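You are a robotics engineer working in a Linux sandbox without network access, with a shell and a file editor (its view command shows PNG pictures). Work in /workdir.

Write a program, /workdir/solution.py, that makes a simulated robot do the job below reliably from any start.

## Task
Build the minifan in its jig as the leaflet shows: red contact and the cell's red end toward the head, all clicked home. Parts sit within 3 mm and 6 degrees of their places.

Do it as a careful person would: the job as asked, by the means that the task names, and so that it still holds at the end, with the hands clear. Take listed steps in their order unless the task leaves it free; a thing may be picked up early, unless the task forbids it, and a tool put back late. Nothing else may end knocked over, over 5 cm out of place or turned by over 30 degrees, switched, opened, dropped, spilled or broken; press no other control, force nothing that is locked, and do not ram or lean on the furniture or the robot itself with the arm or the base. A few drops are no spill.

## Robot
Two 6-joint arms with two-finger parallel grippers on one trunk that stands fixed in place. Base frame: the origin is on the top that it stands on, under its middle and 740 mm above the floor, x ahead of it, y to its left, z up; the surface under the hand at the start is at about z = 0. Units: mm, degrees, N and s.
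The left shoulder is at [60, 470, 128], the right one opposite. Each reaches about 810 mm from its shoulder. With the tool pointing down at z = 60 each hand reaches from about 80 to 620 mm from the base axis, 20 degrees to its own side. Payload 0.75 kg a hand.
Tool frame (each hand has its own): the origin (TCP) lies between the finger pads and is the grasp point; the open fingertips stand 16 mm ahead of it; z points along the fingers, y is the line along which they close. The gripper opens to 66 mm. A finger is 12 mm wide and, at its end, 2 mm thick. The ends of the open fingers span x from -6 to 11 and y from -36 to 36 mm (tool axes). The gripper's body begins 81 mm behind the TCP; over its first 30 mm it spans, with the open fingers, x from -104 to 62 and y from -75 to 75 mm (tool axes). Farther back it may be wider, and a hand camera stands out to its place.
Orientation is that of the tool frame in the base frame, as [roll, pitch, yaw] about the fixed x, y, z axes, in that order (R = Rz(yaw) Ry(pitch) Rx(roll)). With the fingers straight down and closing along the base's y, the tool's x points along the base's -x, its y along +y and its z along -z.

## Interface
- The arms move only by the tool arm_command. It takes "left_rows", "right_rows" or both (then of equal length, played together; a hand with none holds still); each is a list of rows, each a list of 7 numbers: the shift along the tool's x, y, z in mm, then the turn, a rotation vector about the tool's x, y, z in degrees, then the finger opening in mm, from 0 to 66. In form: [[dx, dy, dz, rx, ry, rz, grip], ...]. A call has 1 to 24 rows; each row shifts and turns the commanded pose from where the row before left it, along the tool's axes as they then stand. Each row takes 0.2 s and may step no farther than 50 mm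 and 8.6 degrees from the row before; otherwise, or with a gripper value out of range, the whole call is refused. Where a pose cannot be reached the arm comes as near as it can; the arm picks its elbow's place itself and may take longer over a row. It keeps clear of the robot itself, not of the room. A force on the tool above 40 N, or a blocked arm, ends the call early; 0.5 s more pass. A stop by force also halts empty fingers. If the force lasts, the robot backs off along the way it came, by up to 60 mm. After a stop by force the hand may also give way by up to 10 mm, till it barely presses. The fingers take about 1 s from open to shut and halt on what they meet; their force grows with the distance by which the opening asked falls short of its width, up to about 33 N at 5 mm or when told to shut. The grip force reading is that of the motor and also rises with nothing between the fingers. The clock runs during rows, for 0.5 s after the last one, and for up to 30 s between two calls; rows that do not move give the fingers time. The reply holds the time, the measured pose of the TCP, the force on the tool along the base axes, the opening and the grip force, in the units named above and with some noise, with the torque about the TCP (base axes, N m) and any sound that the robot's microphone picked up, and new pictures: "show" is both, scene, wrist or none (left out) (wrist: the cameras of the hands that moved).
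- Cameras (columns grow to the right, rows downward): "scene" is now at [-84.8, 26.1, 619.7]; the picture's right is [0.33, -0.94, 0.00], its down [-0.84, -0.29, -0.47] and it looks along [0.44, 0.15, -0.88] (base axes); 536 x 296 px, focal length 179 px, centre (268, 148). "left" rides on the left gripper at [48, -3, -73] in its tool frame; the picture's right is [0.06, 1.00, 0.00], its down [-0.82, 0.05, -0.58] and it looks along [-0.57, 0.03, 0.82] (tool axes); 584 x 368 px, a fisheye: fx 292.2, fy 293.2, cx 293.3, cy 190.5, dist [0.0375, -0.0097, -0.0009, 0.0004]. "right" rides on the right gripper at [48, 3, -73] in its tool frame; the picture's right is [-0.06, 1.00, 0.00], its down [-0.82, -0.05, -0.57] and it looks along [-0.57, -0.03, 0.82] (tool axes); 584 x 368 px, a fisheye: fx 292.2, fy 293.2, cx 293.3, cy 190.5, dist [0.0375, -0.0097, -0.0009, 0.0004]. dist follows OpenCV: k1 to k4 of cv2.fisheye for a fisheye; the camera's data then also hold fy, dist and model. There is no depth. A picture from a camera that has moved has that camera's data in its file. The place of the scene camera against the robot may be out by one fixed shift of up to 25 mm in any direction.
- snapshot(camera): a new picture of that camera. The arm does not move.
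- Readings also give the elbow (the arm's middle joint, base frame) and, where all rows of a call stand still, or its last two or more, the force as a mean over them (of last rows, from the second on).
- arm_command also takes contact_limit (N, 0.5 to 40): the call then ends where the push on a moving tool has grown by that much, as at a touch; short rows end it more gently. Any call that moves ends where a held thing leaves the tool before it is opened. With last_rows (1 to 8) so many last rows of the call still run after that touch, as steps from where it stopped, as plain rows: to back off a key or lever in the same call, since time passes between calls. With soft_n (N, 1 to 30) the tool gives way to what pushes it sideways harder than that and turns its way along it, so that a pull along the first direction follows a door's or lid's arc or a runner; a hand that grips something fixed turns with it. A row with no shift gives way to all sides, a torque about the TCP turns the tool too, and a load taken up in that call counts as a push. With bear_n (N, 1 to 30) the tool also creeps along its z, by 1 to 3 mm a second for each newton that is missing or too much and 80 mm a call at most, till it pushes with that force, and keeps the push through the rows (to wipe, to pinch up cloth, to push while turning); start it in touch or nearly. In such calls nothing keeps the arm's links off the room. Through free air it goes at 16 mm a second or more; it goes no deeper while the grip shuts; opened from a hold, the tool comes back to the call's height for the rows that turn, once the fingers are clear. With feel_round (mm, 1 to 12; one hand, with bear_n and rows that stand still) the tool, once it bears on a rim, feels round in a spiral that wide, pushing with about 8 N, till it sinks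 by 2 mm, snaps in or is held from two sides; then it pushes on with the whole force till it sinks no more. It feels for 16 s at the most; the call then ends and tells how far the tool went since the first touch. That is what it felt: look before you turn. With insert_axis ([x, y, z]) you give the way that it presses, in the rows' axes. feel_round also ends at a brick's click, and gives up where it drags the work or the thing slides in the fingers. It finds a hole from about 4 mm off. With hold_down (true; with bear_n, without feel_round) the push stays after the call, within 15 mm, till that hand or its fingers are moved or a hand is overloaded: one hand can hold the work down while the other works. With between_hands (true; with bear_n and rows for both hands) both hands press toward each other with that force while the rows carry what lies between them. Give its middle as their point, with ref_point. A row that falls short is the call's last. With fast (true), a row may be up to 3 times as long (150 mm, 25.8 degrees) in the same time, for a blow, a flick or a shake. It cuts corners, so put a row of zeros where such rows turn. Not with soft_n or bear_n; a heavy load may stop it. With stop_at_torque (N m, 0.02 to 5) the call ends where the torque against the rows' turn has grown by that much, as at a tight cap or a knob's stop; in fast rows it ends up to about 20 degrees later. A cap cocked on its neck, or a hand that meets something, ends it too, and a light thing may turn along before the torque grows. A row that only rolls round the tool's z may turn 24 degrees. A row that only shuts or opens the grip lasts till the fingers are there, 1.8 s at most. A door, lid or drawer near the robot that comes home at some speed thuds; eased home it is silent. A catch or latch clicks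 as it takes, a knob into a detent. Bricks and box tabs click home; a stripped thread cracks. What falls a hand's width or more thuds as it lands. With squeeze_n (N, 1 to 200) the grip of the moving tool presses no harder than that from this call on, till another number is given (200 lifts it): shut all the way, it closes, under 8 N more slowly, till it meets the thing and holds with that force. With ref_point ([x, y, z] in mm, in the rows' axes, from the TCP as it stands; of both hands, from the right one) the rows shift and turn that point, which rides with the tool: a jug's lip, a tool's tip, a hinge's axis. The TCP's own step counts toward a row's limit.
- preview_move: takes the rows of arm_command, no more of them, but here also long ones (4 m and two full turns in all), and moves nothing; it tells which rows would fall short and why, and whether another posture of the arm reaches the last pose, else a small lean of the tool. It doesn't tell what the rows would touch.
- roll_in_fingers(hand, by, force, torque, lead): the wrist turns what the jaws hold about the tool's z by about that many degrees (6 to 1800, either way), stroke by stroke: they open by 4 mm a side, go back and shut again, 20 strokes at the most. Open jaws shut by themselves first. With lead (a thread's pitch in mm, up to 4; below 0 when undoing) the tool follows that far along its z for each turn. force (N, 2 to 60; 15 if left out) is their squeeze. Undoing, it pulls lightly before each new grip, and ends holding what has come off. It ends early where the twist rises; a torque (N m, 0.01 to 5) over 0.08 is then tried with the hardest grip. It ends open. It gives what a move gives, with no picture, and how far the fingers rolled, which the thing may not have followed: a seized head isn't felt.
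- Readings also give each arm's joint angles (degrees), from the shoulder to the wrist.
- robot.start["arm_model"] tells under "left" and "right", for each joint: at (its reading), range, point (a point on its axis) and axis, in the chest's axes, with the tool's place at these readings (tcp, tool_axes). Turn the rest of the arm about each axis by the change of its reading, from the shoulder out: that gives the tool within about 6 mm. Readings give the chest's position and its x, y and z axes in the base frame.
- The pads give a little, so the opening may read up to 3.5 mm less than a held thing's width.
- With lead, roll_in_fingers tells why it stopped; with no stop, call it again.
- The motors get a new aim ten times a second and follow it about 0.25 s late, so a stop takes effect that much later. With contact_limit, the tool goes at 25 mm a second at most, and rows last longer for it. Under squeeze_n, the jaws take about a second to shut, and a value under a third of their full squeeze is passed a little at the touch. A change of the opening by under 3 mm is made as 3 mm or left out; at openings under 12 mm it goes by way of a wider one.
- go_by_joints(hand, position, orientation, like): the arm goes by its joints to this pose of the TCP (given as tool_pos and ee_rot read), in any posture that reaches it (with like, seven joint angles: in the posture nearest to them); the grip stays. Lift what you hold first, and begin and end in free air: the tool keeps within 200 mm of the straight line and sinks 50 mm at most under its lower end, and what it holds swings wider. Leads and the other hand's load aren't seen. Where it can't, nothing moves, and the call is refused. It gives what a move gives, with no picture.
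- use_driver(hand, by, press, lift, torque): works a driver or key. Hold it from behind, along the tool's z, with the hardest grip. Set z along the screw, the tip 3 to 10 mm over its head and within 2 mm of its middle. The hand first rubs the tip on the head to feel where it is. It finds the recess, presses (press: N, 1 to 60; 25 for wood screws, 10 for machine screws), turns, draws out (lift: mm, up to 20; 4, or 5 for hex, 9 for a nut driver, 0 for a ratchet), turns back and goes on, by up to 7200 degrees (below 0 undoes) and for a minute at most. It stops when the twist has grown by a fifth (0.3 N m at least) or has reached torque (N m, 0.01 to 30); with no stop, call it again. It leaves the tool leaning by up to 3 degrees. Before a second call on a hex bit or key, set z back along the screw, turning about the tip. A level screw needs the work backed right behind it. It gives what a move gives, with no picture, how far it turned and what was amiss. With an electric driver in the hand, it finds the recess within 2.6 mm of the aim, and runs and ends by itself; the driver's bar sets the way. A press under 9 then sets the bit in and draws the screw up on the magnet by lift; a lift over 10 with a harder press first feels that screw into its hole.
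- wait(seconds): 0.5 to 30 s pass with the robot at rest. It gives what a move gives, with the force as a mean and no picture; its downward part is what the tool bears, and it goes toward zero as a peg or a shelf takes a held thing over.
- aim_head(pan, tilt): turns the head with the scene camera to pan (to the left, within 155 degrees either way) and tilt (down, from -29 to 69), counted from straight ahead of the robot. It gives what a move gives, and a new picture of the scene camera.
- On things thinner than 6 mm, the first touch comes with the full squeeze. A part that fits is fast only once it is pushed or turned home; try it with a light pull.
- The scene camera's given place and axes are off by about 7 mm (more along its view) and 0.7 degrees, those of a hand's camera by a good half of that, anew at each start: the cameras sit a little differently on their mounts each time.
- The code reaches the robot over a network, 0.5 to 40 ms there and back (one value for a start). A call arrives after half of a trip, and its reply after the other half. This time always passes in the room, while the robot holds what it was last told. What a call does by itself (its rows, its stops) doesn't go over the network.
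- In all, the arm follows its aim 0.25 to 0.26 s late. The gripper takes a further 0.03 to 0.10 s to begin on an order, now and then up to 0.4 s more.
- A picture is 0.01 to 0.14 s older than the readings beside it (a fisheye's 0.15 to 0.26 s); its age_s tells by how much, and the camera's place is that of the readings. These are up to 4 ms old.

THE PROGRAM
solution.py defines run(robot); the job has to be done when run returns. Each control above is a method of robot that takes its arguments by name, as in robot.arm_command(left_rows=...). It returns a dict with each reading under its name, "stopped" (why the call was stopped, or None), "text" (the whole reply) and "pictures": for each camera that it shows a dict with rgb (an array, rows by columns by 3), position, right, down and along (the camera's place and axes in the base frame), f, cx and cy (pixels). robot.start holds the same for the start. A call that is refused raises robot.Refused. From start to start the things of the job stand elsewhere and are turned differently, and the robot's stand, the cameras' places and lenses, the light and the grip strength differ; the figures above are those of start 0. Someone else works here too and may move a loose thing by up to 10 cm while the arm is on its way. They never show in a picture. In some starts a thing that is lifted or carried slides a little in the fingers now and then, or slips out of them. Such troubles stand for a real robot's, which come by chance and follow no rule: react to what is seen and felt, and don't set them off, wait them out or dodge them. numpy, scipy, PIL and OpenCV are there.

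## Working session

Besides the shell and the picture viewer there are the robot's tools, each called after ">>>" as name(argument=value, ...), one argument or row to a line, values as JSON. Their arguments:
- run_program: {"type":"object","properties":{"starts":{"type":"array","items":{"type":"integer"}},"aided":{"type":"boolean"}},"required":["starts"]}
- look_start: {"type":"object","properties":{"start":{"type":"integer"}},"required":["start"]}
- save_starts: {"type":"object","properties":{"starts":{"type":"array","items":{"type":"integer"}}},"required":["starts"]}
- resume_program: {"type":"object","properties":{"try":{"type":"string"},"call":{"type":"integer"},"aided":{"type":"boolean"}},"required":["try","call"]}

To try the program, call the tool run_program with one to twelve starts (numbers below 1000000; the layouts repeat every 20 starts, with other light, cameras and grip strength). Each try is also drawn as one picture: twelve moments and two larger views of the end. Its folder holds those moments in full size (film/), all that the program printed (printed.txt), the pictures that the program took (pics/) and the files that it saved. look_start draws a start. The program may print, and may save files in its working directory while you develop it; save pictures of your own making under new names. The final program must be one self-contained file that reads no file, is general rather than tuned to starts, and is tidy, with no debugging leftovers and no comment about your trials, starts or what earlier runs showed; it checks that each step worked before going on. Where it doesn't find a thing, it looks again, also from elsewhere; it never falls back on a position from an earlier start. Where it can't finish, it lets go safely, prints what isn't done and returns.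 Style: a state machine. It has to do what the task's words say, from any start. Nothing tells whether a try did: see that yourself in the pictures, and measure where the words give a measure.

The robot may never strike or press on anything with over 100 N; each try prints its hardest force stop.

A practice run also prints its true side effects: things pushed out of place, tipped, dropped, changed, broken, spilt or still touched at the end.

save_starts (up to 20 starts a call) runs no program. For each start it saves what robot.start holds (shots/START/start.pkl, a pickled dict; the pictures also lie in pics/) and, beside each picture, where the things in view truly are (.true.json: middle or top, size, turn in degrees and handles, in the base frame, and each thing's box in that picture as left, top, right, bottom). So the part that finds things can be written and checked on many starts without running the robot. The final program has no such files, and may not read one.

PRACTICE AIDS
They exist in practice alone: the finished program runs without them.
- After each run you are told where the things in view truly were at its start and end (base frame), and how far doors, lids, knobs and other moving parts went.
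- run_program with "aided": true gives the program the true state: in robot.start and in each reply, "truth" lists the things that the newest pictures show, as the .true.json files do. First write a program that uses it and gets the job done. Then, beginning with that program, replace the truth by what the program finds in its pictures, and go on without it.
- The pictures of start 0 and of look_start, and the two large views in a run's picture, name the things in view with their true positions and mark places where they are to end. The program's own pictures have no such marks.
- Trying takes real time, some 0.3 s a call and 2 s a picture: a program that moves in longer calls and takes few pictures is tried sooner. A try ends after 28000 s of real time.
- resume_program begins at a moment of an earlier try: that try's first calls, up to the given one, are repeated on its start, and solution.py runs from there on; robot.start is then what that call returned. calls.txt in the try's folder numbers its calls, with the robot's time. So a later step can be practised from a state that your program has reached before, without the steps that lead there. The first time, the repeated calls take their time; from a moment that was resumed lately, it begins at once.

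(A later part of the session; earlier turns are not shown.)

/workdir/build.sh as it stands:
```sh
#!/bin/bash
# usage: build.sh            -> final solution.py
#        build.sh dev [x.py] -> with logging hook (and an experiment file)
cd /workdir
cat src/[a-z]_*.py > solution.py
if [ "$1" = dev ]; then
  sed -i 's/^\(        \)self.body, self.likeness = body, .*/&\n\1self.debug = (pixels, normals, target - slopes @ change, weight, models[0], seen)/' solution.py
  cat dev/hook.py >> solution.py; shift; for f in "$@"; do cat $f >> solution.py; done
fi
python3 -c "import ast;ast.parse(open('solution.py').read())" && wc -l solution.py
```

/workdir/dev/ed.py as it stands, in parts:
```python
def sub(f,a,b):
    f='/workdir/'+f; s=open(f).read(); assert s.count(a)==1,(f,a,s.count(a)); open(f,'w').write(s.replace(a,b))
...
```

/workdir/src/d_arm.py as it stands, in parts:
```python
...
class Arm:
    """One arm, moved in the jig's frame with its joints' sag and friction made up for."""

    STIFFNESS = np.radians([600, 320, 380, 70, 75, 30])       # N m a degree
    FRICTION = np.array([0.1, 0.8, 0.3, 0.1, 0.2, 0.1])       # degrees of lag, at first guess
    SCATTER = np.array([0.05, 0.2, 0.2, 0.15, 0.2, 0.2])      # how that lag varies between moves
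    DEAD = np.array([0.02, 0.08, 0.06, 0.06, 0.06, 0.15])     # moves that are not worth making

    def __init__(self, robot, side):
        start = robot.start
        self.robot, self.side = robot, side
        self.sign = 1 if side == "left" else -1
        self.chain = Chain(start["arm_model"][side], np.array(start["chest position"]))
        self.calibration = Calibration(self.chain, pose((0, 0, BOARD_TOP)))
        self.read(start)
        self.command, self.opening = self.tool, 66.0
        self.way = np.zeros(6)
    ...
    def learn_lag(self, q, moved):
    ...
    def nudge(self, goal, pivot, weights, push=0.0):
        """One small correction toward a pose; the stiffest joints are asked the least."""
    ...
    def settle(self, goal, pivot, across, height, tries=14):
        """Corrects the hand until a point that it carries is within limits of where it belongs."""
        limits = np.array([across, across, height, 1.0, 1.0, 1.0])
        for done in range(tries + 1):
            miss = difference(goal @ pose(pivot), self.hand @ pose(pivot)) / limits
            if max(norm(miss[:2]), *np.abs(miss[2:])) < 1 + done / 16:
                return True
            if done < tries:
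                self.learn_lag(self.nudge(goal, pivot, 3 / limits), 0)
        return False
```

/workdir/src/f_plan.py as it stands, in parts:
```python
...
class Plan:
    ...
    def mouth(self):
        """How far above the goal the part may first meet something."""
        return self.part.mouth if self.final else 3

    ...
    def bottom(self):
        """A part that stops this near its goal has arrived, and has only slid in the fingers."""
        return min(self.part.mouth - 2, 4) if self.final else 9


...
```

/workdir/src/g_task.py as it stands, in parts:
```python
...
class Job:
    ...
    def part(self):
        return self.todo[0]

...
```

```bash
cd /workdir; cat src/a_geom.py src/b_model.py
```

```text
"""Builds the minifan in its jig, part by part in the leaflet's order.

The hands' cameras do the measuring: a drawn model of the jig, the parts and the fingers is fitted
to each picture, which tells both where a part is and where the hand truly is. The state machine
that does the job is the class Job at the end. Units are mm, degrees and N.
"""

from contextlib import suppress
from dataclasses import dataclass, replace
from itertools import product

import cv2
import numpy as np
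from scipy.spatial import ConvexHull
from scipy.spatial.transform import Rotation


class Stopped(Exception):
    """A move ended early or could not be made."""


# ---------------------------------------------------------------- poses

def pose(xyz=(0, 0, 0), rpy=(0, 0, 0)):
    T = np.eye(4)
    T[:3, :3] = Rotation.from_euler("xyz", rpy, degrees=True).as_matrix()
    T[:3, 3] = xyz
    return T


def inv(T):
    S = np.eye(4)
    S[:3, :3] = T[:3, :3].T
    S[:3, 3] = -T[:3, :3].T @ T[:3, 3]
    return S


def twist(v):
    """The pose of a shift v[:3] (mm) and a rotation vector v[3:] (degrees)."""
    T = np.eye(4)
    T[:3, :3] = Rotation.from_rotvec(v[3:], degrees=True).as_matrix()
    T[:3, 3] = v[:3]
    return T


def untwist(T):
    return np.r_[T[:3, 3], Rotation.from_matrix(T[:3, :3]).as_rotvec(degrees=True)]


def difference(goal, T):
    """The shift and turn from T to goal, along the axes that both are given in."""
    turn = Rotation.from_matrix(goal[:3, :3] @ T[:3, :3].T)
    return np.r_[goal[:3, 3] - T[:3, 3], turn.as_rotvec(degrees=True)]


def apply(T, points):
    return np.asarray(points, float) @ T[:3, :3].T + T[:3, 3]


def yaw_of(T):
    return float(np.degrees(np.arctan2(T[1, 0] - T[0, 1], T[0, 0] + T[1, 1])))


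def wrap(angle, period=360.0):
    return (angle + period / 2) % period - period / 2


def norm(v):
    return float(np.linalg.norm(v))


# ---------------------------------------------------------------- solids

class Solid:
    """A convex solid (cut by planes and maybe a cylinder about its z) with round bores."""

    def __init__(self, paint, normals, offsets, outline, radius=None, bores=(), at=None):
        self.paint = list(PAINTS).index(paint)
        self.normals = np.asarray(normals, float)
        self.offsets = np.asarray(offsets, float)
        self.outline = np.asarray(outline, float)
        self.radius = radius
        self.bores = bores
        self.at = np.eye(4) if at is None else at
        self.glossy = False       # whether its faces, seen edge on, mirror what lies behind them


def hull(paint, points, bores=(), at=None):
    points = np.asarray(points, float)
    planes = np.unique(ConvexHull(points).equations.round(5), axis=0)
    first, second = np.triu_indices(len(points), 1)
    shares = np.linspace(0, 1, 2 + int(np.ptp(points, axis=0).max() / 25))[:, None, None]
    outline = (points[first] * shares + points[second] * (1 - shares)).reshape(-1, 3)
    return Solid(paint, planes[:, :3], -planes[:, 3], np.unique(outline, axis=0), None, bores, at)


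def box(paint, xs, ys, zs, bores=(), at=None):
    return hull(paint, [(x, y, z) for x in xs for y in ys for z in zs], bores, at)


def disc(paint, radius, zs, bore=0, at=None):
    turn = np.radians(np.arange(0, 360, 20))
    outline = [(1.02 * radius * np.cos(a), 1.02 * radius * np.sin(a), z) for a in turn for z in zs]
    bores = [(0, 0, bore)] if bore else ()
    return Solid(paint, [(0, 0, -1), (0, 0, 1)], [-zs[0], zs[1]], outline, radius, bores, at)


def cylinder_hits(eye, rays, radius):
    """Inverse distances at which rays enter and leave a cylinder about z (0 where they miss)."""
    a = float(eye[0] ** 2 + eye[1] ** 2 - radius ** 2) or 1e-6
    b = float(eye[0]) * rays[0] + float(eye[1]) * rays[1]
    square = b * b - a * (rays[0] ** 2 + rays[1] ** 2)
    root = np.sqrt(np.maximum(square, 0))
    leave = (-b - root) / a
    if a < 0:
        return np.full_like(b, 1e3), leave
    return np.where(square > 0, (root - b) / a, 0), leave


def cast(solid, eye, rays):
    """Inverse distance and surface normal where rays (3 x n) from eye meet the solid."""
    gaps = solid.offsets - solid.normals @ eye
    gaps[np.abs(gaps) < 1e-4] = 1e-4
    front = gaps < 0
    hits = (solid.normals / gaps[:, None]).astype(np.float32) @ rays
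    enter = np.full(rays.shape[1], 1e3, np.float32)
    face = np.zeros(rays.shape[1], np.int8)
    for k in np.flatnonzero(front):
        later = hits[k] < enter
        np.copyto(enter, hits[k], where=later)
        face[later] = k
    leave = hits[~front].max(axis=0, initial=1e-6)
    if solid.radius:
        wall, back = cylinder_hits(eye, rays, solid.radius)
        face[wall < enter] = -1
        enter, leave = np.minimum(enter, wall), np.maximum(leave, back)
    for k, (x, y, radius) in enumerate(solid.bores):
        wall, back = cylinder_hits(eye - (x, y, 0), rays, radius)
        inside = (wall > enter) & (back < enter)
        enter = np.where(inside, back, enter)
        face[inside] = -2 - k
    if solid.glossy:
        enter[np.abs((solid.normals[face] * rays.T).sum(1)) < 0.25] = 0
    enter[(enter <= leave) | (enter > 1)] = 0
    return enter, face


# ---------------------------------------------------------------- camera

def camera_pose(picture):
    T = pose(picture["position"])
    axes = np.c_[picture["right"], picture["down"], picture["along"]]
    T[:3, :3] = Rotation.from_matrix(axes).as_matrix()
    return T


class Lens:
    """The fisheye of a hand camera, for pictures shrunk by a whole factor."""

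    def __init__(self, picture, shrink=1):
        self.height, self.width = (n // shrink for n in picture["rgb"].shape[:2])
        self.focal = np.array([picture["f"], picture["fy"]]) / shrink
        self.centre = (np.array([picture["cx"], picture["cy"]]) + 0.5) / shrink - 0.5
        self.series = np.r_[np.asarray(picture["dist"])[::-1], 1.0]
        grid = np.stack(np.meshgrid(np.arange(self.width), np.arange(self.height)), -1)
        self.rays = np.moveaxis(self.ray(grid), -1, 0).astype(np.float32).copy()
        self.usable = self.rays[2] > np.cos(np.radians(58))

    def ray(self, pixels):
        xy = (pixels - self.centre) / self.focal
        bent = np.maximum(np.linalg.norm(xy, axis=-1, keepdims=True), 1e-9)
        angle = bent
        for _ in range(6):
            angle = bent / np.polyval(self.series, angle ** 2)
        return np.concatenate([xy * np.sin(angle) / bent, np.cos(angle)], -1)

    def project(self, points):
        across = np.maximum(np.hypot(points[..., :1], points[..., 1:2]), 1e-9)
        angle = np.arctan2(across, points[..., 2:])
        bent = angle * np.polyval(self.series, np.minimum(angle, 1.5) ** 2)
        return points[..., :2] * (bent / across) * self.focal + self.centre


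class Drawing:
    """What a lens would see of bodies, each given as (solids, pose in the camera's frame)."""

    def __init__(self, lens, bodies, up):
        shape = (lens.height, lens.width)
        self.near = np.zeros(shape, np.float32)
        self.body = np.full(shape, -1, np.int16)
        self.paint = np.zeros(shape, np.int16)
        self.light = np.zeros(shape, np.float32)
        for index, (solids, T) in enumerate(bodies):
            for solid in solids:
                self.add(lens, solid, T @ solid.at, index, up)

    def add(self, lens, solid, T, index, up):
        outline = apply(T, solid.outline)
        outline = outline[outline[:, 2] > 0]
        if not len(outline):
            return
        pixels = lens.project(outline)
        x0, y0 = np.maximum(pixels.min(0) - 2, 0).astype(int)
        x1, y1 = np.minimum(pixels.max(0) + 4, (lens.width, lens.height)).astype(int)
        if x1 <= x0 or y1 <= y0:
            return
        area = np.s_[y0:y1, x0:x1]
        rays = T[:3, :3].T.astype(np.float32) @ lens.rays[:, y0:y1, x0:x1].reshape(3, -1)
        near, face = cast(solid, inv(T)[:3, 3], rays)
        near, face = near.reshape(y1 - y0, -1), face.reshape(y1 - y0, -1)
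        shown = near > self.near[area]
        facing = np.maximum(solid.normals @ T[:3, :3].T @ up, 0)
        light = np.r_[facing, np.zeros(len(solid.bores) + 1)].astype(np.float32)[face]
        if solid.radius and abs(T[:3, 2] @ up) < 0.7:
            spots = inv(T)[:2, 3:] + rays[:2] / np.maximum(near.ravel(), 1e-6)
            rounded = np.clip((up @ T[:3, :2]) @ spots / solid.radius, 0, 1).reshape(near.shape)
            light = np.where(face == -1, rounded, light)
        np.copyto(self.near[area], near, where=shown)
        np.copyto(self.body[area], index, where=shown)
        np.copyto(self.paint[area], solid.paint, where=shown)
        np.copyto(self.light[area], light, where=shown, casting="unsafe")


# ---------------------------------------------------------------- the kit, the jig and the hand
# The jig's frame has its origin on the board under the middle of the fan's head, with x from
# the handle to the head. A part's frame has its origin under its middle and the jig's axes.

PAINTS = {
    "table": ((115, 140, 110), (115, 140, 110)),
    "wood": ((195, 155, 100), (125, 95, 60)),
    "label": ((205, 190, 150), (205, 190, 150)),
    "block": ((150, 98, 58), (85, 55, 32)),
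    "teal": ((55, 160, 140), (22, 88, 76)),
    "teal floor": ((45, 128, 112), (22, 88, 76)),
    "gap": ((100, 88, 52), (100, 88, 52)),
    "white": ((200, 195, 182), (130, 124, 112)),
    "lip": ((75, 62, 45), (75, 62, 45)),
    "grey": ((62, 60, 58), (36, 30, 25)),
    "black": ((52, 52, 50), (26, 24, 20)),
    "hole": ((35, 25, 15), (35, 25, 15)),
    "red": ((195, 48, 42), (115, 28, 22)),
    "blue": ((55, 92, 160), (32, 52, 98)),
    "green": ((35, 105, 48), (18, 55, 25)),
    "orange": ((210, 98, 35), (135, 60, 20)),
    "yellow": ((205, 160, 35), (125, 95, 20)),
    "brass": ((170, 128, 35), (125, 90, 20)),
    "steel": ((165, 160, 152), (125, 100, 68)),
    "switch": ((125, 120, 112), (26, 24, 20)),
    "tin": ((135, 110, 75), (115, 90, 55)),
    "finger": ((40, 38, 34), (36, 34, 30)),
    "knuckle": ((40, 38, 34), (36, 34, 30)),
}
MATT = ("table", "wood", "label", "gap", "lip", "hole", "finger", "knuckle")
GLARE = 110

# The colours that things are found by: the least and most of each tone, and the paints that pass.
COLOURS = {
    "blue": ((-0.6, -3, 0), (0.05, -0.2, 3), ("blue", "teal", "teal floor")),
    "green": ((-3, 0.05, 0), (-0.08, 0.55, 3), ("green", "teal", "teal floor", "table")),
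    "white": ((-0.1, 0, 2.1), (0.19, 0.29, 3), ("white", "steel", "switch", "label")),
    "yellow": ((0.15, 0.85, 0), (0.5, 3, 3), ("yellow", "brass")),
    "teal": ((-3, -1, 0), (-0.6, 0.03, 3), ("teal", "teal floor")),
    "orange": ((0.5, 0.5, 0), (1.05, 3, 3), ("orange", "block", "red")),
    "red": ((0.85, 0.35, 0), (3, 0.9, 3), ("red",)),
    "dark": ((-0.1, -0.1, 0), (0.33, 0.36, 2.03), ("grey", "black", "hole", "gap", "lip", "switch")),
}


def turned(degrees):
    return pose(rpy=(0, 0, degrees))


def mirrored(paint, xs, ys, zs):
    return [box(paint, xs, side * np.array(ys), zs) for side in (1, -1)]


def spokes(paint, half_width, zs):
    return [box(paint, (18, 50), (-half_width, half_width), zs, at=turned(angle))
            for angle in range(0, 360, 18)]


def holder(x, y):
    """The slotted block that a contact stands in."""
    sides = [((s * 2.6, s * 7.4), (-18.4, 18.4)) for s in (1, -1)]
    ends = [((-7.4, 7.4), (s * 14, s * 18.4)) for s in (1, -1)]
    return [box("block", xs, ys, (0, 5.8), at=pose((x, y, 0))) for xs, ys in sides + ends]


def slot(x, way):
    """The walls round a contact's slot; way points toward the cell."""
    def span(*offsets):
        return [x + way * offset for offset in offsets]
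    return [box("teal", span(-4.7, -2.2), (-19, 19), (0, 9.4)),
            *mirrored("teal", span(-4.7, 7.3), (13.2, 19), (0, 9.4)),
            *mirrored("teal", span(2.2, 7.3), (9.3, 19), (0, 9.4)),
            *mirrored("hole", span(-2.2, 2.2), (9.3, 13.2), (0, FLOOR + 0.1))]


def contact(paint):
    plate = box(paint, (-1.8, 1.8), (-12.8, 12.8), (0, 16.9))
    pad = box("tin", (-2, 2), (-5.1, 5.1), (3, 14.5))
    plate.glossy = pad.glossy = True
    return [plate, pad]


def finger(side):
    blade = [(-1.5, 0, 16), (8, 0, 16), (-1.5, 2, 16), (8, 2, 16),
             (-21.5, 5.8, -36), (18.8, 5.8, -36), (-21.5, 8, -36), (18.8, 23.5, -36)]
    section = [(19, -33), (27, -41), (28.5, -50), (25, -60), (-30, -60), (-21, -36)]
    knuckle = [(x, y, z) for x, z in section for y in (6.5, 80)]
    return [hull(paint, np.array(points) * (1, side, 1))
            for paint, points in (("finger", blade), ("knuckle", knuckle))]


FINGERS = {side: finger(side) for side in (1, -1)}

BOARD_X, BOARD_Y, BOARD_TOP = (-226.7, 83), (-370, 370), 21
FLOOR = 2.6
SHELL_PLAY = (0.5, 0.5, 0.25)     # how far the shell can shift and turn in the jig

BOARD = [
    box("wood", BOARD_X, BOARD_Y, (-BOARD_TOP, 0)),
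    *[box("block", (52.7, 65.9), (-11.1, 11.1), (0, 6.9), at=turned(angle))
      for angle in (0, 62.4, -62.4, 135, -135)],
    *mirrored("block", (-76.1, -56.8), (20.1, 58.9), (0, 6.9)),
    *mirrored("block", (-172, -139.9), (20.1, 34), (0, 6.9)),
    box("label", (-222, -202), (208, 360), (0, 0.2)),
    *holder(-117, -125), *holder(-117, -205),
    *[box("block", (-27.9, 23.9), (y - 2.8, y + 2.8), (0, 4.8)) for y in (-315.3, -294.7)],
]
SHELL = [
    disc("teal", 52.1, (0, 16), 49.6),
    disc("gap", 50, (0, 0.1)),
    disc("teal floor", 19.8, (0, FLOOR)),
    disc("teal", 14.6, (0, 6.8), 12.2),
    disc("teal floor", 35.9, (0, FLOOR), 33.9),
    *spokes("teal floor", 1.3, (0, FLOOR)),
    box("teal floor", (-177.4, -47), (-20, 20), (0, FLOOR), [(0, 0, 51)]),
    *mirrored("teal", (-177.4, -47.5), (17.9, 20.1), (0, 9.5)),
    *mirrored("teal", (-177.4, -175.7), (4.7, 19), (0, 9.5)),
    *slot(-159.45, 1), *slot(-89.7, -1),
    disc("teal", 2, (0, 11.8), at=pose((-169.7, 0, 0))),
    *[disc(paint, radius, (0, height), at=pose((-60.5, y, 0))) for y in (9.5, -9.5)
      for paint, radius, height in (("teal", 1.7, 9.6), ("teal floor", 3.2, 5.1))],
    box("teal floor", (-80, -77), (-8, 8), (0, 5.1)),
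    box("red", (-106.3, -103.5), (-6.3, 6.3), (0, FLOOR + 0.1)),
    box("red", (-111.2, -98.6), (-1.4, 1.4), (0, FLOOR + 0.1)),
    box("black", (-147.3, -144.5), (-6.3, 6.3), (0, FLOOR + 0.1)),
]
BLADE = [(x, side * y, z) for x, y in ((10, 4.3), (25, 9.5), (36, 11.5), (41.5, 8.5), (44, 0.5))
         for side in (1, -1) for z in (-0.6, 0.6)]
LYING = pose((0, 0, 9.1), (0, 90, 0))


@dataclass(eq=False)
class Part:
    """A part of the kit: how it looks, where it belongs and how it is handled."""

    name: str
    solids: list
    colour: str               # the colour that it is found by
    period: float             # the turn after which it looks the same, 0 if it is round
    seat: tuple               # its place in the finished fan
    mouth: float              # how far above its seat it first meets the fan
    grip: tuple               # where the middle of the fingertips goes
    width: float              # its width between the fingers
    clicks: bool = False      # whether it latches, or just sits in its place
    any_side: bool = False    # whether the fingers may close along any line, not only along y
    berth: float = 0          # how far it keeps toward the handle while it sinks past the grille
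    flanked: bool = False     # whether it sits between the contacts, which it may tip as it goes in

    @property
    def outline(self):
        return np.concatenate([apply(solid.at, solid.outline) for solid in self.solids])

    @property
    def top(self):
        return self.outline[:, 2].max()


KIT = [
    Part("motor",
         [disc("steel", 12, (0, 12.3)), disc("brass", 3.7, (1, 16.3)), disc("brass", 2.4, (1, 24.5))],
         "white", 0, (0, 0, FLOOR), 4.2, (0, 0, 7.5), 24, any_side=True),
    Part("motor clamp",
         [disc("grey", 17.3, (0, 15.3), 4.8), disc("hole", 9, (0, 1))],
         "dark", 0, (0, 0, 2.3), 9, (0, 0, 6), 34.6, clicks=True, any_side=True),
    Part("rotor",
         [disc("yellow", 12.6, (0, 14.6)),
          *[hull("yellow", BLADE, at=turned(angle) @ pose((0, 0, 4.5), (20, 0, 0)))
            for angle in range(-90, 270, 72)]],
         "yellow", 72, (0, 0, 19.8), 7.3, (0, 0, 9.5), 25.2, clicks=True, any_side=True),
    Part("grille",
         [disc("white", 52.1, (3.9, 27.5), 49.5), disc("lip", 49.3, (0, 3.9), 47.3),
          disc("white", 19.2, (25.2, 27.5)), disc("white", 36, (25.2, 27.5), 33.8),
          disc("white", 12.9, (25.2, 36.7)), *spokes("white", 1.4, (25.2, 27.5))],
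         "white", 18, (0, 0, 10.3), 5.7, (0, 0, 31), 25.8, clicks=True, any_side=True),
    Part("centre cap",
         [disc("teal", 15.7, (0, 11.2))],
         "teal", 0, (0, 0, 38.4), 8.6, (0, 0, 4.5), 31.4, clicks=True, any_side=True),
    Part("circuit board",
         [box("green", (-11.8, 11.8), (-14, 14), (0, 2.1), [(7.5, 9.4, 2.1), (7.5, -9.4, 2.1)]),
          box("switch", (-6, 6), (-6, 6), (1, 10.1)), disc("black", 2.4, (1, 14.6)),
          box("steel", (-11.8, -8), (-3.6, 3.6), (1, 4.4))],
         "green", 360, (-68, 0, 5.3), 4.5, (0, 0, 5.5), 12),
    Part("button",
         [disc("orange", 6.5, (0, 11.5))],
         "orange", 0, (-68, 0, 15.5), 4.4, (0, 0, 5), 13, clicks=True, any_side=True),
    Part("switch cover",
         [box("white", (-15.2, 15.2), (-20, 20), (4.3, 19.9)), disc("hole", 7.1, (5, 20)),
          box("lip", (-13.2, 13.2), (-17.7, 17.7), (0, 5))],
         "white", 180, (-68, 0, 4.5), 6, (0, 0, 10), 40, clicks=True, berth=2),
    Part("red contact", contact("red"), "red", 180, (-89.7, 0, FLOOR), 6.8, (0, 0, 11), 25.6),
    Part("black contact", contact("black"), "dark", 180, (-159.45, 0, FLOOR), 6.8, (0, 0, 11), 25.6),
    Part("cell",
         [disc("blue", 9.1, (-32.4, 21.3), at=LYING), disc("red", 9.1, (21.3, 32.4), at=LYING),
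          disc("tin", 7, (-32.5, 0), at=LYING)],
         "blue", 360, (-124.55, 0, FLOOR), 16.9, (0, 0, 7.5), 18.2, flanked=True),
    Part("strap eye",
         [box("orange", (4.4, 15.4), (-7.1, 7.1), (0, 13.1), [(10, 0, 2.1)]),
          disc("hole", 3, (0, 1), at=pose((10, 0, 0))),
          disc("orange", 8.2, (1.1, 6.7), 4, at=pose((-7.6, 0, 0))),
          disc("lip", 5, (1.2, 1.3), at=pose((-7.6, 0, 0))),
          box("orange", (-1.5, 5.6), (-4.2, 4.2), (1.1, 6.7))],
         "orange", 360, (-179.7, 0, FLOOR), 9.2, (10, 0, 9.5), 14.2),
    Part("battery lid",
         [box("white", (-47.1, 47.1), (-20, 20), (4.4, 20.1)),
          box("lip", (-45.1, 45.1), (-17.7, 17.7), (0, 5))],
         "white", 180, (-131.3, 0, 4.4), 16.3, (0, 0, 10), 40, clicks=True),
]
CONTACTS = [part for part in KIT if part.name.endswith("contact")]
```

```bash
cd /workdir; cat src/c_align.py; cat dev/ed.py dev/ends.py dev/show.sh; ls runs | tail -30
```

```text
# ---------------------------------------------------------------- fitting models to pictures

def tones(rgb):
    """Two hue channels, which shadows hardly change, and a damped brightness."""
    mix = np.array([[1.4, -1.4, 0], [0.5, 0.5, -1], [0.15, 0.15, 0.15]], np.float32)
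    return cv2.transform(np.log(rgb + 16), mix)


def blur(image, sigma):
    return cv2.GaussianBlur(image, (0, 0), sigma)


def grown(mask, margin):
    return cv2.dilate(mask.astype(np.uint8), np.ones((2 * margin + 1,) * 2, np.uint8)) > 0


def sample(image, pixels):
    pixels = pixels.astype(np.float32)
    return cv2.remap(image, pixels[..., 0], pixels[..., 1], cv2.INTER_LINEAR,
                     borderMode=cv2.BORDER_REPLICATE)


def painted(paints, names):
    return np.isin(paints, [list(PAINTS).index(name) for name in names])


def colour_cast(drawing, rgb):
    wood = painted(drawing.paint, ["wood"])
    if wood.sum() < 200:
        return np.ones(3, np.float32)
    return (np.median(rgb[wood][::7], axis=0) / PAINTS["wood"][0]).astype(np.float32)


def coloured(seen, colour):
    least, most, _ = COLOURS[colour]
    return cv2.inRange(seen, least, most) > 0


def colour_in(drawing, rgb):
    """The drawing in colours, under the light and colour cast that the board shows."""
    table = np.array(list(PAINTS.values()), np.float32)
    top, side = table[drawing.paint, 0], table[drawing.paint, 1]
    image = side + (top - side) * drawing.light[..., None]
    return np.minimum(image * colour_cast(drawing, rgb), 255)


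def glaring(drawing, image):
    """The coloured drawing as it looks where the shiny tops mirror a lamp."""
    shiny = (drawing.light > 0.9) & ~painted(drawing.paint, MATT)
    return np.minimum(np.hypot(image, np.float32(GLARE) * shiny[..., None]), 255)


def find_edges(model, drawing, lens, spacing):
    """Pixels on the drawn edges, their normals, and the pixel of the surface that makes each."""
    gx, gy = cv2.Sobel(model, cv2.CV_32F, 1, 0) / 8, cv2.Sobel(model, cv2.CV_32F, 0, 1) / 8
    total = np.ones((1, 3), np.float32)
    xx, yy, xy = (cv2.transform(a * b, total) for a, b in ((gx, gx), (gy, gy), (gx, gy)))
    strength = np.sqrt(xx + yy)
    rows, cols = np.nonzero((strength > 0.02) & lens.usable)
    angle = 0.5 * np.arctan2(2 * xy[rows, cols], xx[rows, cols] - yy[rows, cols])
    pixels, normals = np.c_[cols, rows], np.c_[np.cos(angle), np.sin(angle)]
    keep = np.where(np.abs(normals[:, 0]) > 0.707, rows, cols) % spacing == 0
    keep &= (pixels > 3).all(1) & (pixels < (lens.width - 4, lens.height - 4)).all(1)
    pixels, normals = pixels[keep], normals[keep]
    if len(pixels):
        ridge = sample(strength, pixels[:, None] + normals[:, None] * [[-1], [0], [1]])
        keep = (ridge[:, 1] > ridge[:, 0]) & (ridge[:, 1] >= ridge[:, 2])
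        pixels, normals = pixels[keep], normals[keep]
    beside = np.rint(pixels[:, None] + normals[:, None] * [[-1.4], [0], [1.4]]).astype(int)
    nearest = drawing.near[beside[..., 1], beside[..., 0]].argmax(1)
    return pixels, normals, beside[np.arange(len(pixels)), nearest]


def match_edges(models, seen, pixels, normals, step, reach):
    """How well the picture across each edge matches one of the models, for a range of shifts."""
    half = 8
    along = np.arange(-half - reach, half + reach + 1) * step
    lines = pixels[:, None] + normals[:, None] * along[:, None]
    drawn = np.array([sample(model, lines[:, reach:-reach]) for model in models])
    drawn = drawn - drawn.mean(2, keepdims=True)
    found = np.lib.stride_tricks.sliding_window_view(sample(seen, lines), 2 * half + 1, axis=1)
    found = found - found.mean(-1, keepdims=True)
    drawn_power = (drawn ** 2).sum((2, 3))[..., None]
    found_power = np.einsum("nsck,nsck->ns", found, found)
    product = np.einsum("mnkc,nsck->mns", drawn, found)
    likeness = product / np.sqrt(drawn_power * (found_power + 0.12 * drawn_power + 0.01))
    return along[half:-half], likeness.max(0)


class Fit:
    """The parameters with which a model of the scene best explains one picture.

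    place(x) gives the bodies for parameters x, whose prior is 0 +- spread. Only the edges of
    the first bodies (their number is "trusted") count; the others just hide what is behind them.
    """

    STAGES = {"wide": (2, 2.0, 1.4, 12), "near": (2, 1.0, 0.6, 8), "fine": (1, 1.1, 0.5, 7)}

    def __init__(self, rgb, lenses, place, trusted, spread, up, stages):
        self.rgb, self.lenses, self.place, self.trusted, self.up = rgb, lenses, place, trusted, up
        self.spread = np.asarray(spread, float)
        self.x = np.zeros(len(self.spread))
        self.cover = np.diag(self.spread ** 2)
        self.body, self.likeness = np.zeros(0, int), np.zeros(0)
        for stage in stages:
            self.refine(*self.STAGES[stage])

    def refine(self, shrink, sigma, step, reach):
        lens = self.lenses[shrink]
        rgb = cv2.resize(self.rgb, (lens.width, lens.height), interpolation=cv2.INTER_AREA)
        rgb = rgb.astype(np.float32)
        bodies = self.place(self.x)
        drawing = Drawing(lens, bodies, self.up)
        image = colour_in(drawing, rgb)
        models = [tones(blur(look, sigma)) for look in (image, glaring(drawing, image))]
        seen = tones(blur(rgb, np.sqrt(max(sigma ** 2 - (0.9 / shrink) ** 2, 0.3))))
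        pixels, normals, source = find_edges(models[0], drawing, lens, 2)
        keep = ~grown(painted(drawing.paint, ["knuckle"]), 3)[pixels[:, 1], pixels[:, 0]]
        keep &= np.isin(drawing.body[source[:, 1], source[:, 0]], range(self.trusted))
        pixels, normals, source = pixels[keep], normals[keep], source[keep]
        if len(pixels) < 10:
            return
        body = drawing.body[source[:, 1], source[:, 0]]
        points = lens.ray(pixels) / drawing.near[source[:, 1], source[:, 0], None]
        backs = [inv(T) for _, T in bodies]

        def shifts(x):
            moves = np.array([T @ back for (_, T), back in zip(self.place(x), backs)])[body]
            moved = np.einsum("nij,nj->ni", moves[:, :3, :3], points) + moves[:, :3, 3]
            return ((lens.project(moved) - pixels) * normals).sum(1)

        slopes = np.stack([shifts(self.x + d) for d in 0.01 * np.eye(len(self.x))], 1) / 0.01
        offsets, likeness = match_edges(models, seen, pixels, normals, step, reach)
        odds = np.exp(14 * (likeness - 0.6))
        change = np.zeros(len(self.x))
        prior = np.diag(self.spread ** -2.0)
        for width in np.geomspace(0.6 * reach * step, 1.6 * step, 9):
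            expected = slopes @ change
            belief = odds * np.exp(-0.5 * ((offsets - expected[:, None]) / width) ** 2)
            mass = belief.sum(1) + 1e-9
            target = belief @ offsets / mass
            doubt = belief @ offsets ** 2 / mass - target ** 2
            weight = mass / (mass + 8 * width / step) / (1.0 + 2 * doubt)
            weight /= 1 + ((target - expected) / width) ** 2
            system = slopes.T @ (slopes * weight[:, None]) + prior
            change = np.linalg.solve(system, slopes.T @ (weight * target) - prior @ self.x)
        self.x = self.x + change
        self.cover = np.linalg.inv(prior + (system - prior) / 4)
        close = np.abs(offsets - (slopes @ change)[:, None]) <= 2.1 * step
        self.body, self.likeness = body, np.where(close, likeness, -1).max(1)

    def support(self, bodies):
        """How many edge points of some bodies the picture bears out, and their share."""
        good = self.likeness[np.isin(self.body, bodies)] > 0.6
        return int(good.sum()), float(good.mean()) if len(good) else 0.0
def sub(f,a,b):
    f='/workdir/'+f; s=open(f).read(); assert s.count(a)==1,(f,a,s.count(a)); open(f,'w').write(s.replace(a,b))
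def cut(f,a,b,new):
    f='/workdir/'+f; s=open(f).read(); i=s.index(a); j=s.index(b,i) if b else len(s); open(f,'w').write(s[:i]+new+s[j:])
# ends.py RUNPREFIX: last true pose of each part against the shell
import sys,glob,pickle,numpy as np,collections
np.set_printoptions(precision=1,suppress=True,linewidth=200)
D=collections.defaultdict(list)
for pre in sys.argv[1:]:
  for f in sorted(glob.glob(f'/workdir/runs/{pre}*/log.pkl')):
    log=pickle.load(open(f,'rb'))[0]; last={}
    for l in log:
        if not l[1].get('show'): continue
        T={t['name']:t for t in l[2].get('truth',[])}
        if 'minifan shell' in T:
            for n,t in T.items(): last[n]=np.r_[np.array(t['centre'])-T['minifan shell']['centre'],t.get('yaw',0)+90,t.get('tilt',0)]
    for n,v in last.items(): D[n].append(v)
for n,v in D.items():
    if 'shirt' in n or 'leaflet' in n or 'board' in n and 'jig' in n: continue
    v=np.array(v); print(n.ljust(20),len(v),'min',v.min(0),'max',v.max(0))
#!/bin/bash
# show.sh run part  -> log lines of this part's states
awk -v p="$2" '{ if ($3 ~ /^[a-z_]+$/ && substr($0, index($0,$3)-2, 1) != " ") { n=$0; sub(/^ *[0-9.]+ #[0-9]+ [a-z_]+ /,"",n); on = (n==p) } if (on) print }' /workdir/runs/$1/log.txt | cut -c1-200
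020_start112
020_start114
020_start122
021_start120
021_start121
021_start123
021_start125
021_start127
021_start128
021_start129
021_start130
021_start144
021_start146
021_start162
021_start164
022_start120
022_start121
022_start122
022_start142
023_start121
023_start122
023_start123
023_start142
024_start121
024_start123
024_start125
024_start142
025_start121
025_start123
025_start142
```

```bash
cd /workdir; cat runs/019_*/log.txt runs/021_*/log.txt | grep " settle " | awk '{print $4,$5}' | sort | uniq -c | sort -k2,2 -k3,3n; grep -h "settle False" runs/02[15]_*/log.txt runs/019_*/log.txt | cut -c1-200 | head -40
```

```text
      3 False 14
    576 True 0
    482 True 1
    183 True 2
    117 True 3
     99 True 4
     71 True 5
     48 True 6
     37 True 7
     14 True 8
     17 True 9
     10 True 10
      4 True 11
      5 True 12
      3 True 13
      2 True 14
 512.7 #418    settle False 14 [-0.27  0.05 -1.67  0.07 -0.13  0.15] -> [ 1.24  1.13 -1.1   0.14 -0.23 -0.29]
 117.8 #107    settle False 14 [ 0.98  0.26 -3.27 -0.06 -0.15  0.05] -> [ 0.25  1.07 -2.41  0.1   0.08  0.13]
 140.1 #134    settle False 14 [-0.6   0.24 -3.44  0.1   0.31  0.1 ] -> [-1.44  1.09 -3.28  0.47  0.52  0.07]
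 166.6 #167    settle False 14 [-0.65 -0.56 -2.83 -0.29  0.11  0.25] -> [-1.54  0.85 -3.18  0.46  0.41 -0.09]
 184.8 #190    settle False 14 [ 0.03  0.26 -3.2   0.03  0.17  0.04] -> [-0.91  1.6  -2.82  0.41  0.27 -0.08]
 202.3 #212    settle False 14 [-0.2   0.35 -2.32 -0.11 -0.17  0.11] -> [-1.13  1.3  -2.31  0.28  0.42 -0.12]
 224.2 #240    settle False 14 [ 0.24 -0.89 -2.54 -0.26 -0.14  0.13] -> [-1.58  1.1  -2.78  0.44  0.34 -0.17]
 622.7 #514    settle False 14 [-0.52 -0.56 -5.68  0.3  -0.08  0.21] -> [ 0.04  1.27  0.2  -0.23  0.05 -0.08]
 398.7 #333    settle False 14 [ -2.13  -2.69 -15.06  -0.55   0.98   0.42] -> [ 1.43  0.16  2.84  0.48 -0.29 -0.11]
```

```bash
cd /workdir; cp -r src dev/src_025; cd dev; python3 - <<'E'
from ed import sub
sub('src/d_arm.py','''    DEAD = np.array([0.02, 0.08, 0.06, 0.06, 0.06, 0.15])     # moves that are not worth making
''','''    DEAD = np.array([0.02, 0.08, 0.06, 0.06, 0.06, 0.15])     # moves that are not worth making
    LEEWAY = 0.8                                              # more new lag than this is a blockage
''')
sub('src/d_arm.py','''        limits = np.array([across, across, height, 1.0, 1.0, 1.0])
        for done''','''        limits, lag = np.array([across, across, height, 1.0, 1.0, 1.0]), self.lag.copy()
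        for done''')
sub('src/d_arm.py','''                self.learn_lag(self.nudge(goal, pivot, 3 / limits), 0)
        return False''','''                self.learn_lag(self.nudge(goal, pivot, 3 / limits), 0)
                self.lag = np.clip(self.lag, lag - self.LEEWAY, lag + self.LEEWAY)
        self.lag = lag
        return False''')
sub('src/f_plan.py','''return self.part.mouth if self.final else 3''','''return self.part.mouth if self.final else 7''')
sub('src/f_plan.py','''if self.final else 9''','''if self.final else 14''')
E
cd ..; ./build.sh dev; awk 'length>100' src/*.py
```

```text
1659 solution.py
    "dark": ((-0.1, -0.1, 0), (0.33, 0.36, 2.03), ("grey", "black", "hole", "gap", "lip", "switch")),
         [disc("steel", 12, (0, 12.3)), disc("brass", 3.7, (1, 16.3)), disc("brass", 2.4, (1, 24.5))],
    Part("black contact", contact("black"), "dark", 180, (-159.45, 0, FLOOR), 6.8, (0, 0, 11), 25.6),
        parts = [(part.solids, place) for part, place in self.places.items() if part is not self.part]
                         for places in (LOOKOUTS[:2], LOOKOUTS[2:]) for arm in arms for x, y in places]
        return self.press_on_top if part.clicks and self.plan.final and not arm.snapped else self.verify
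```

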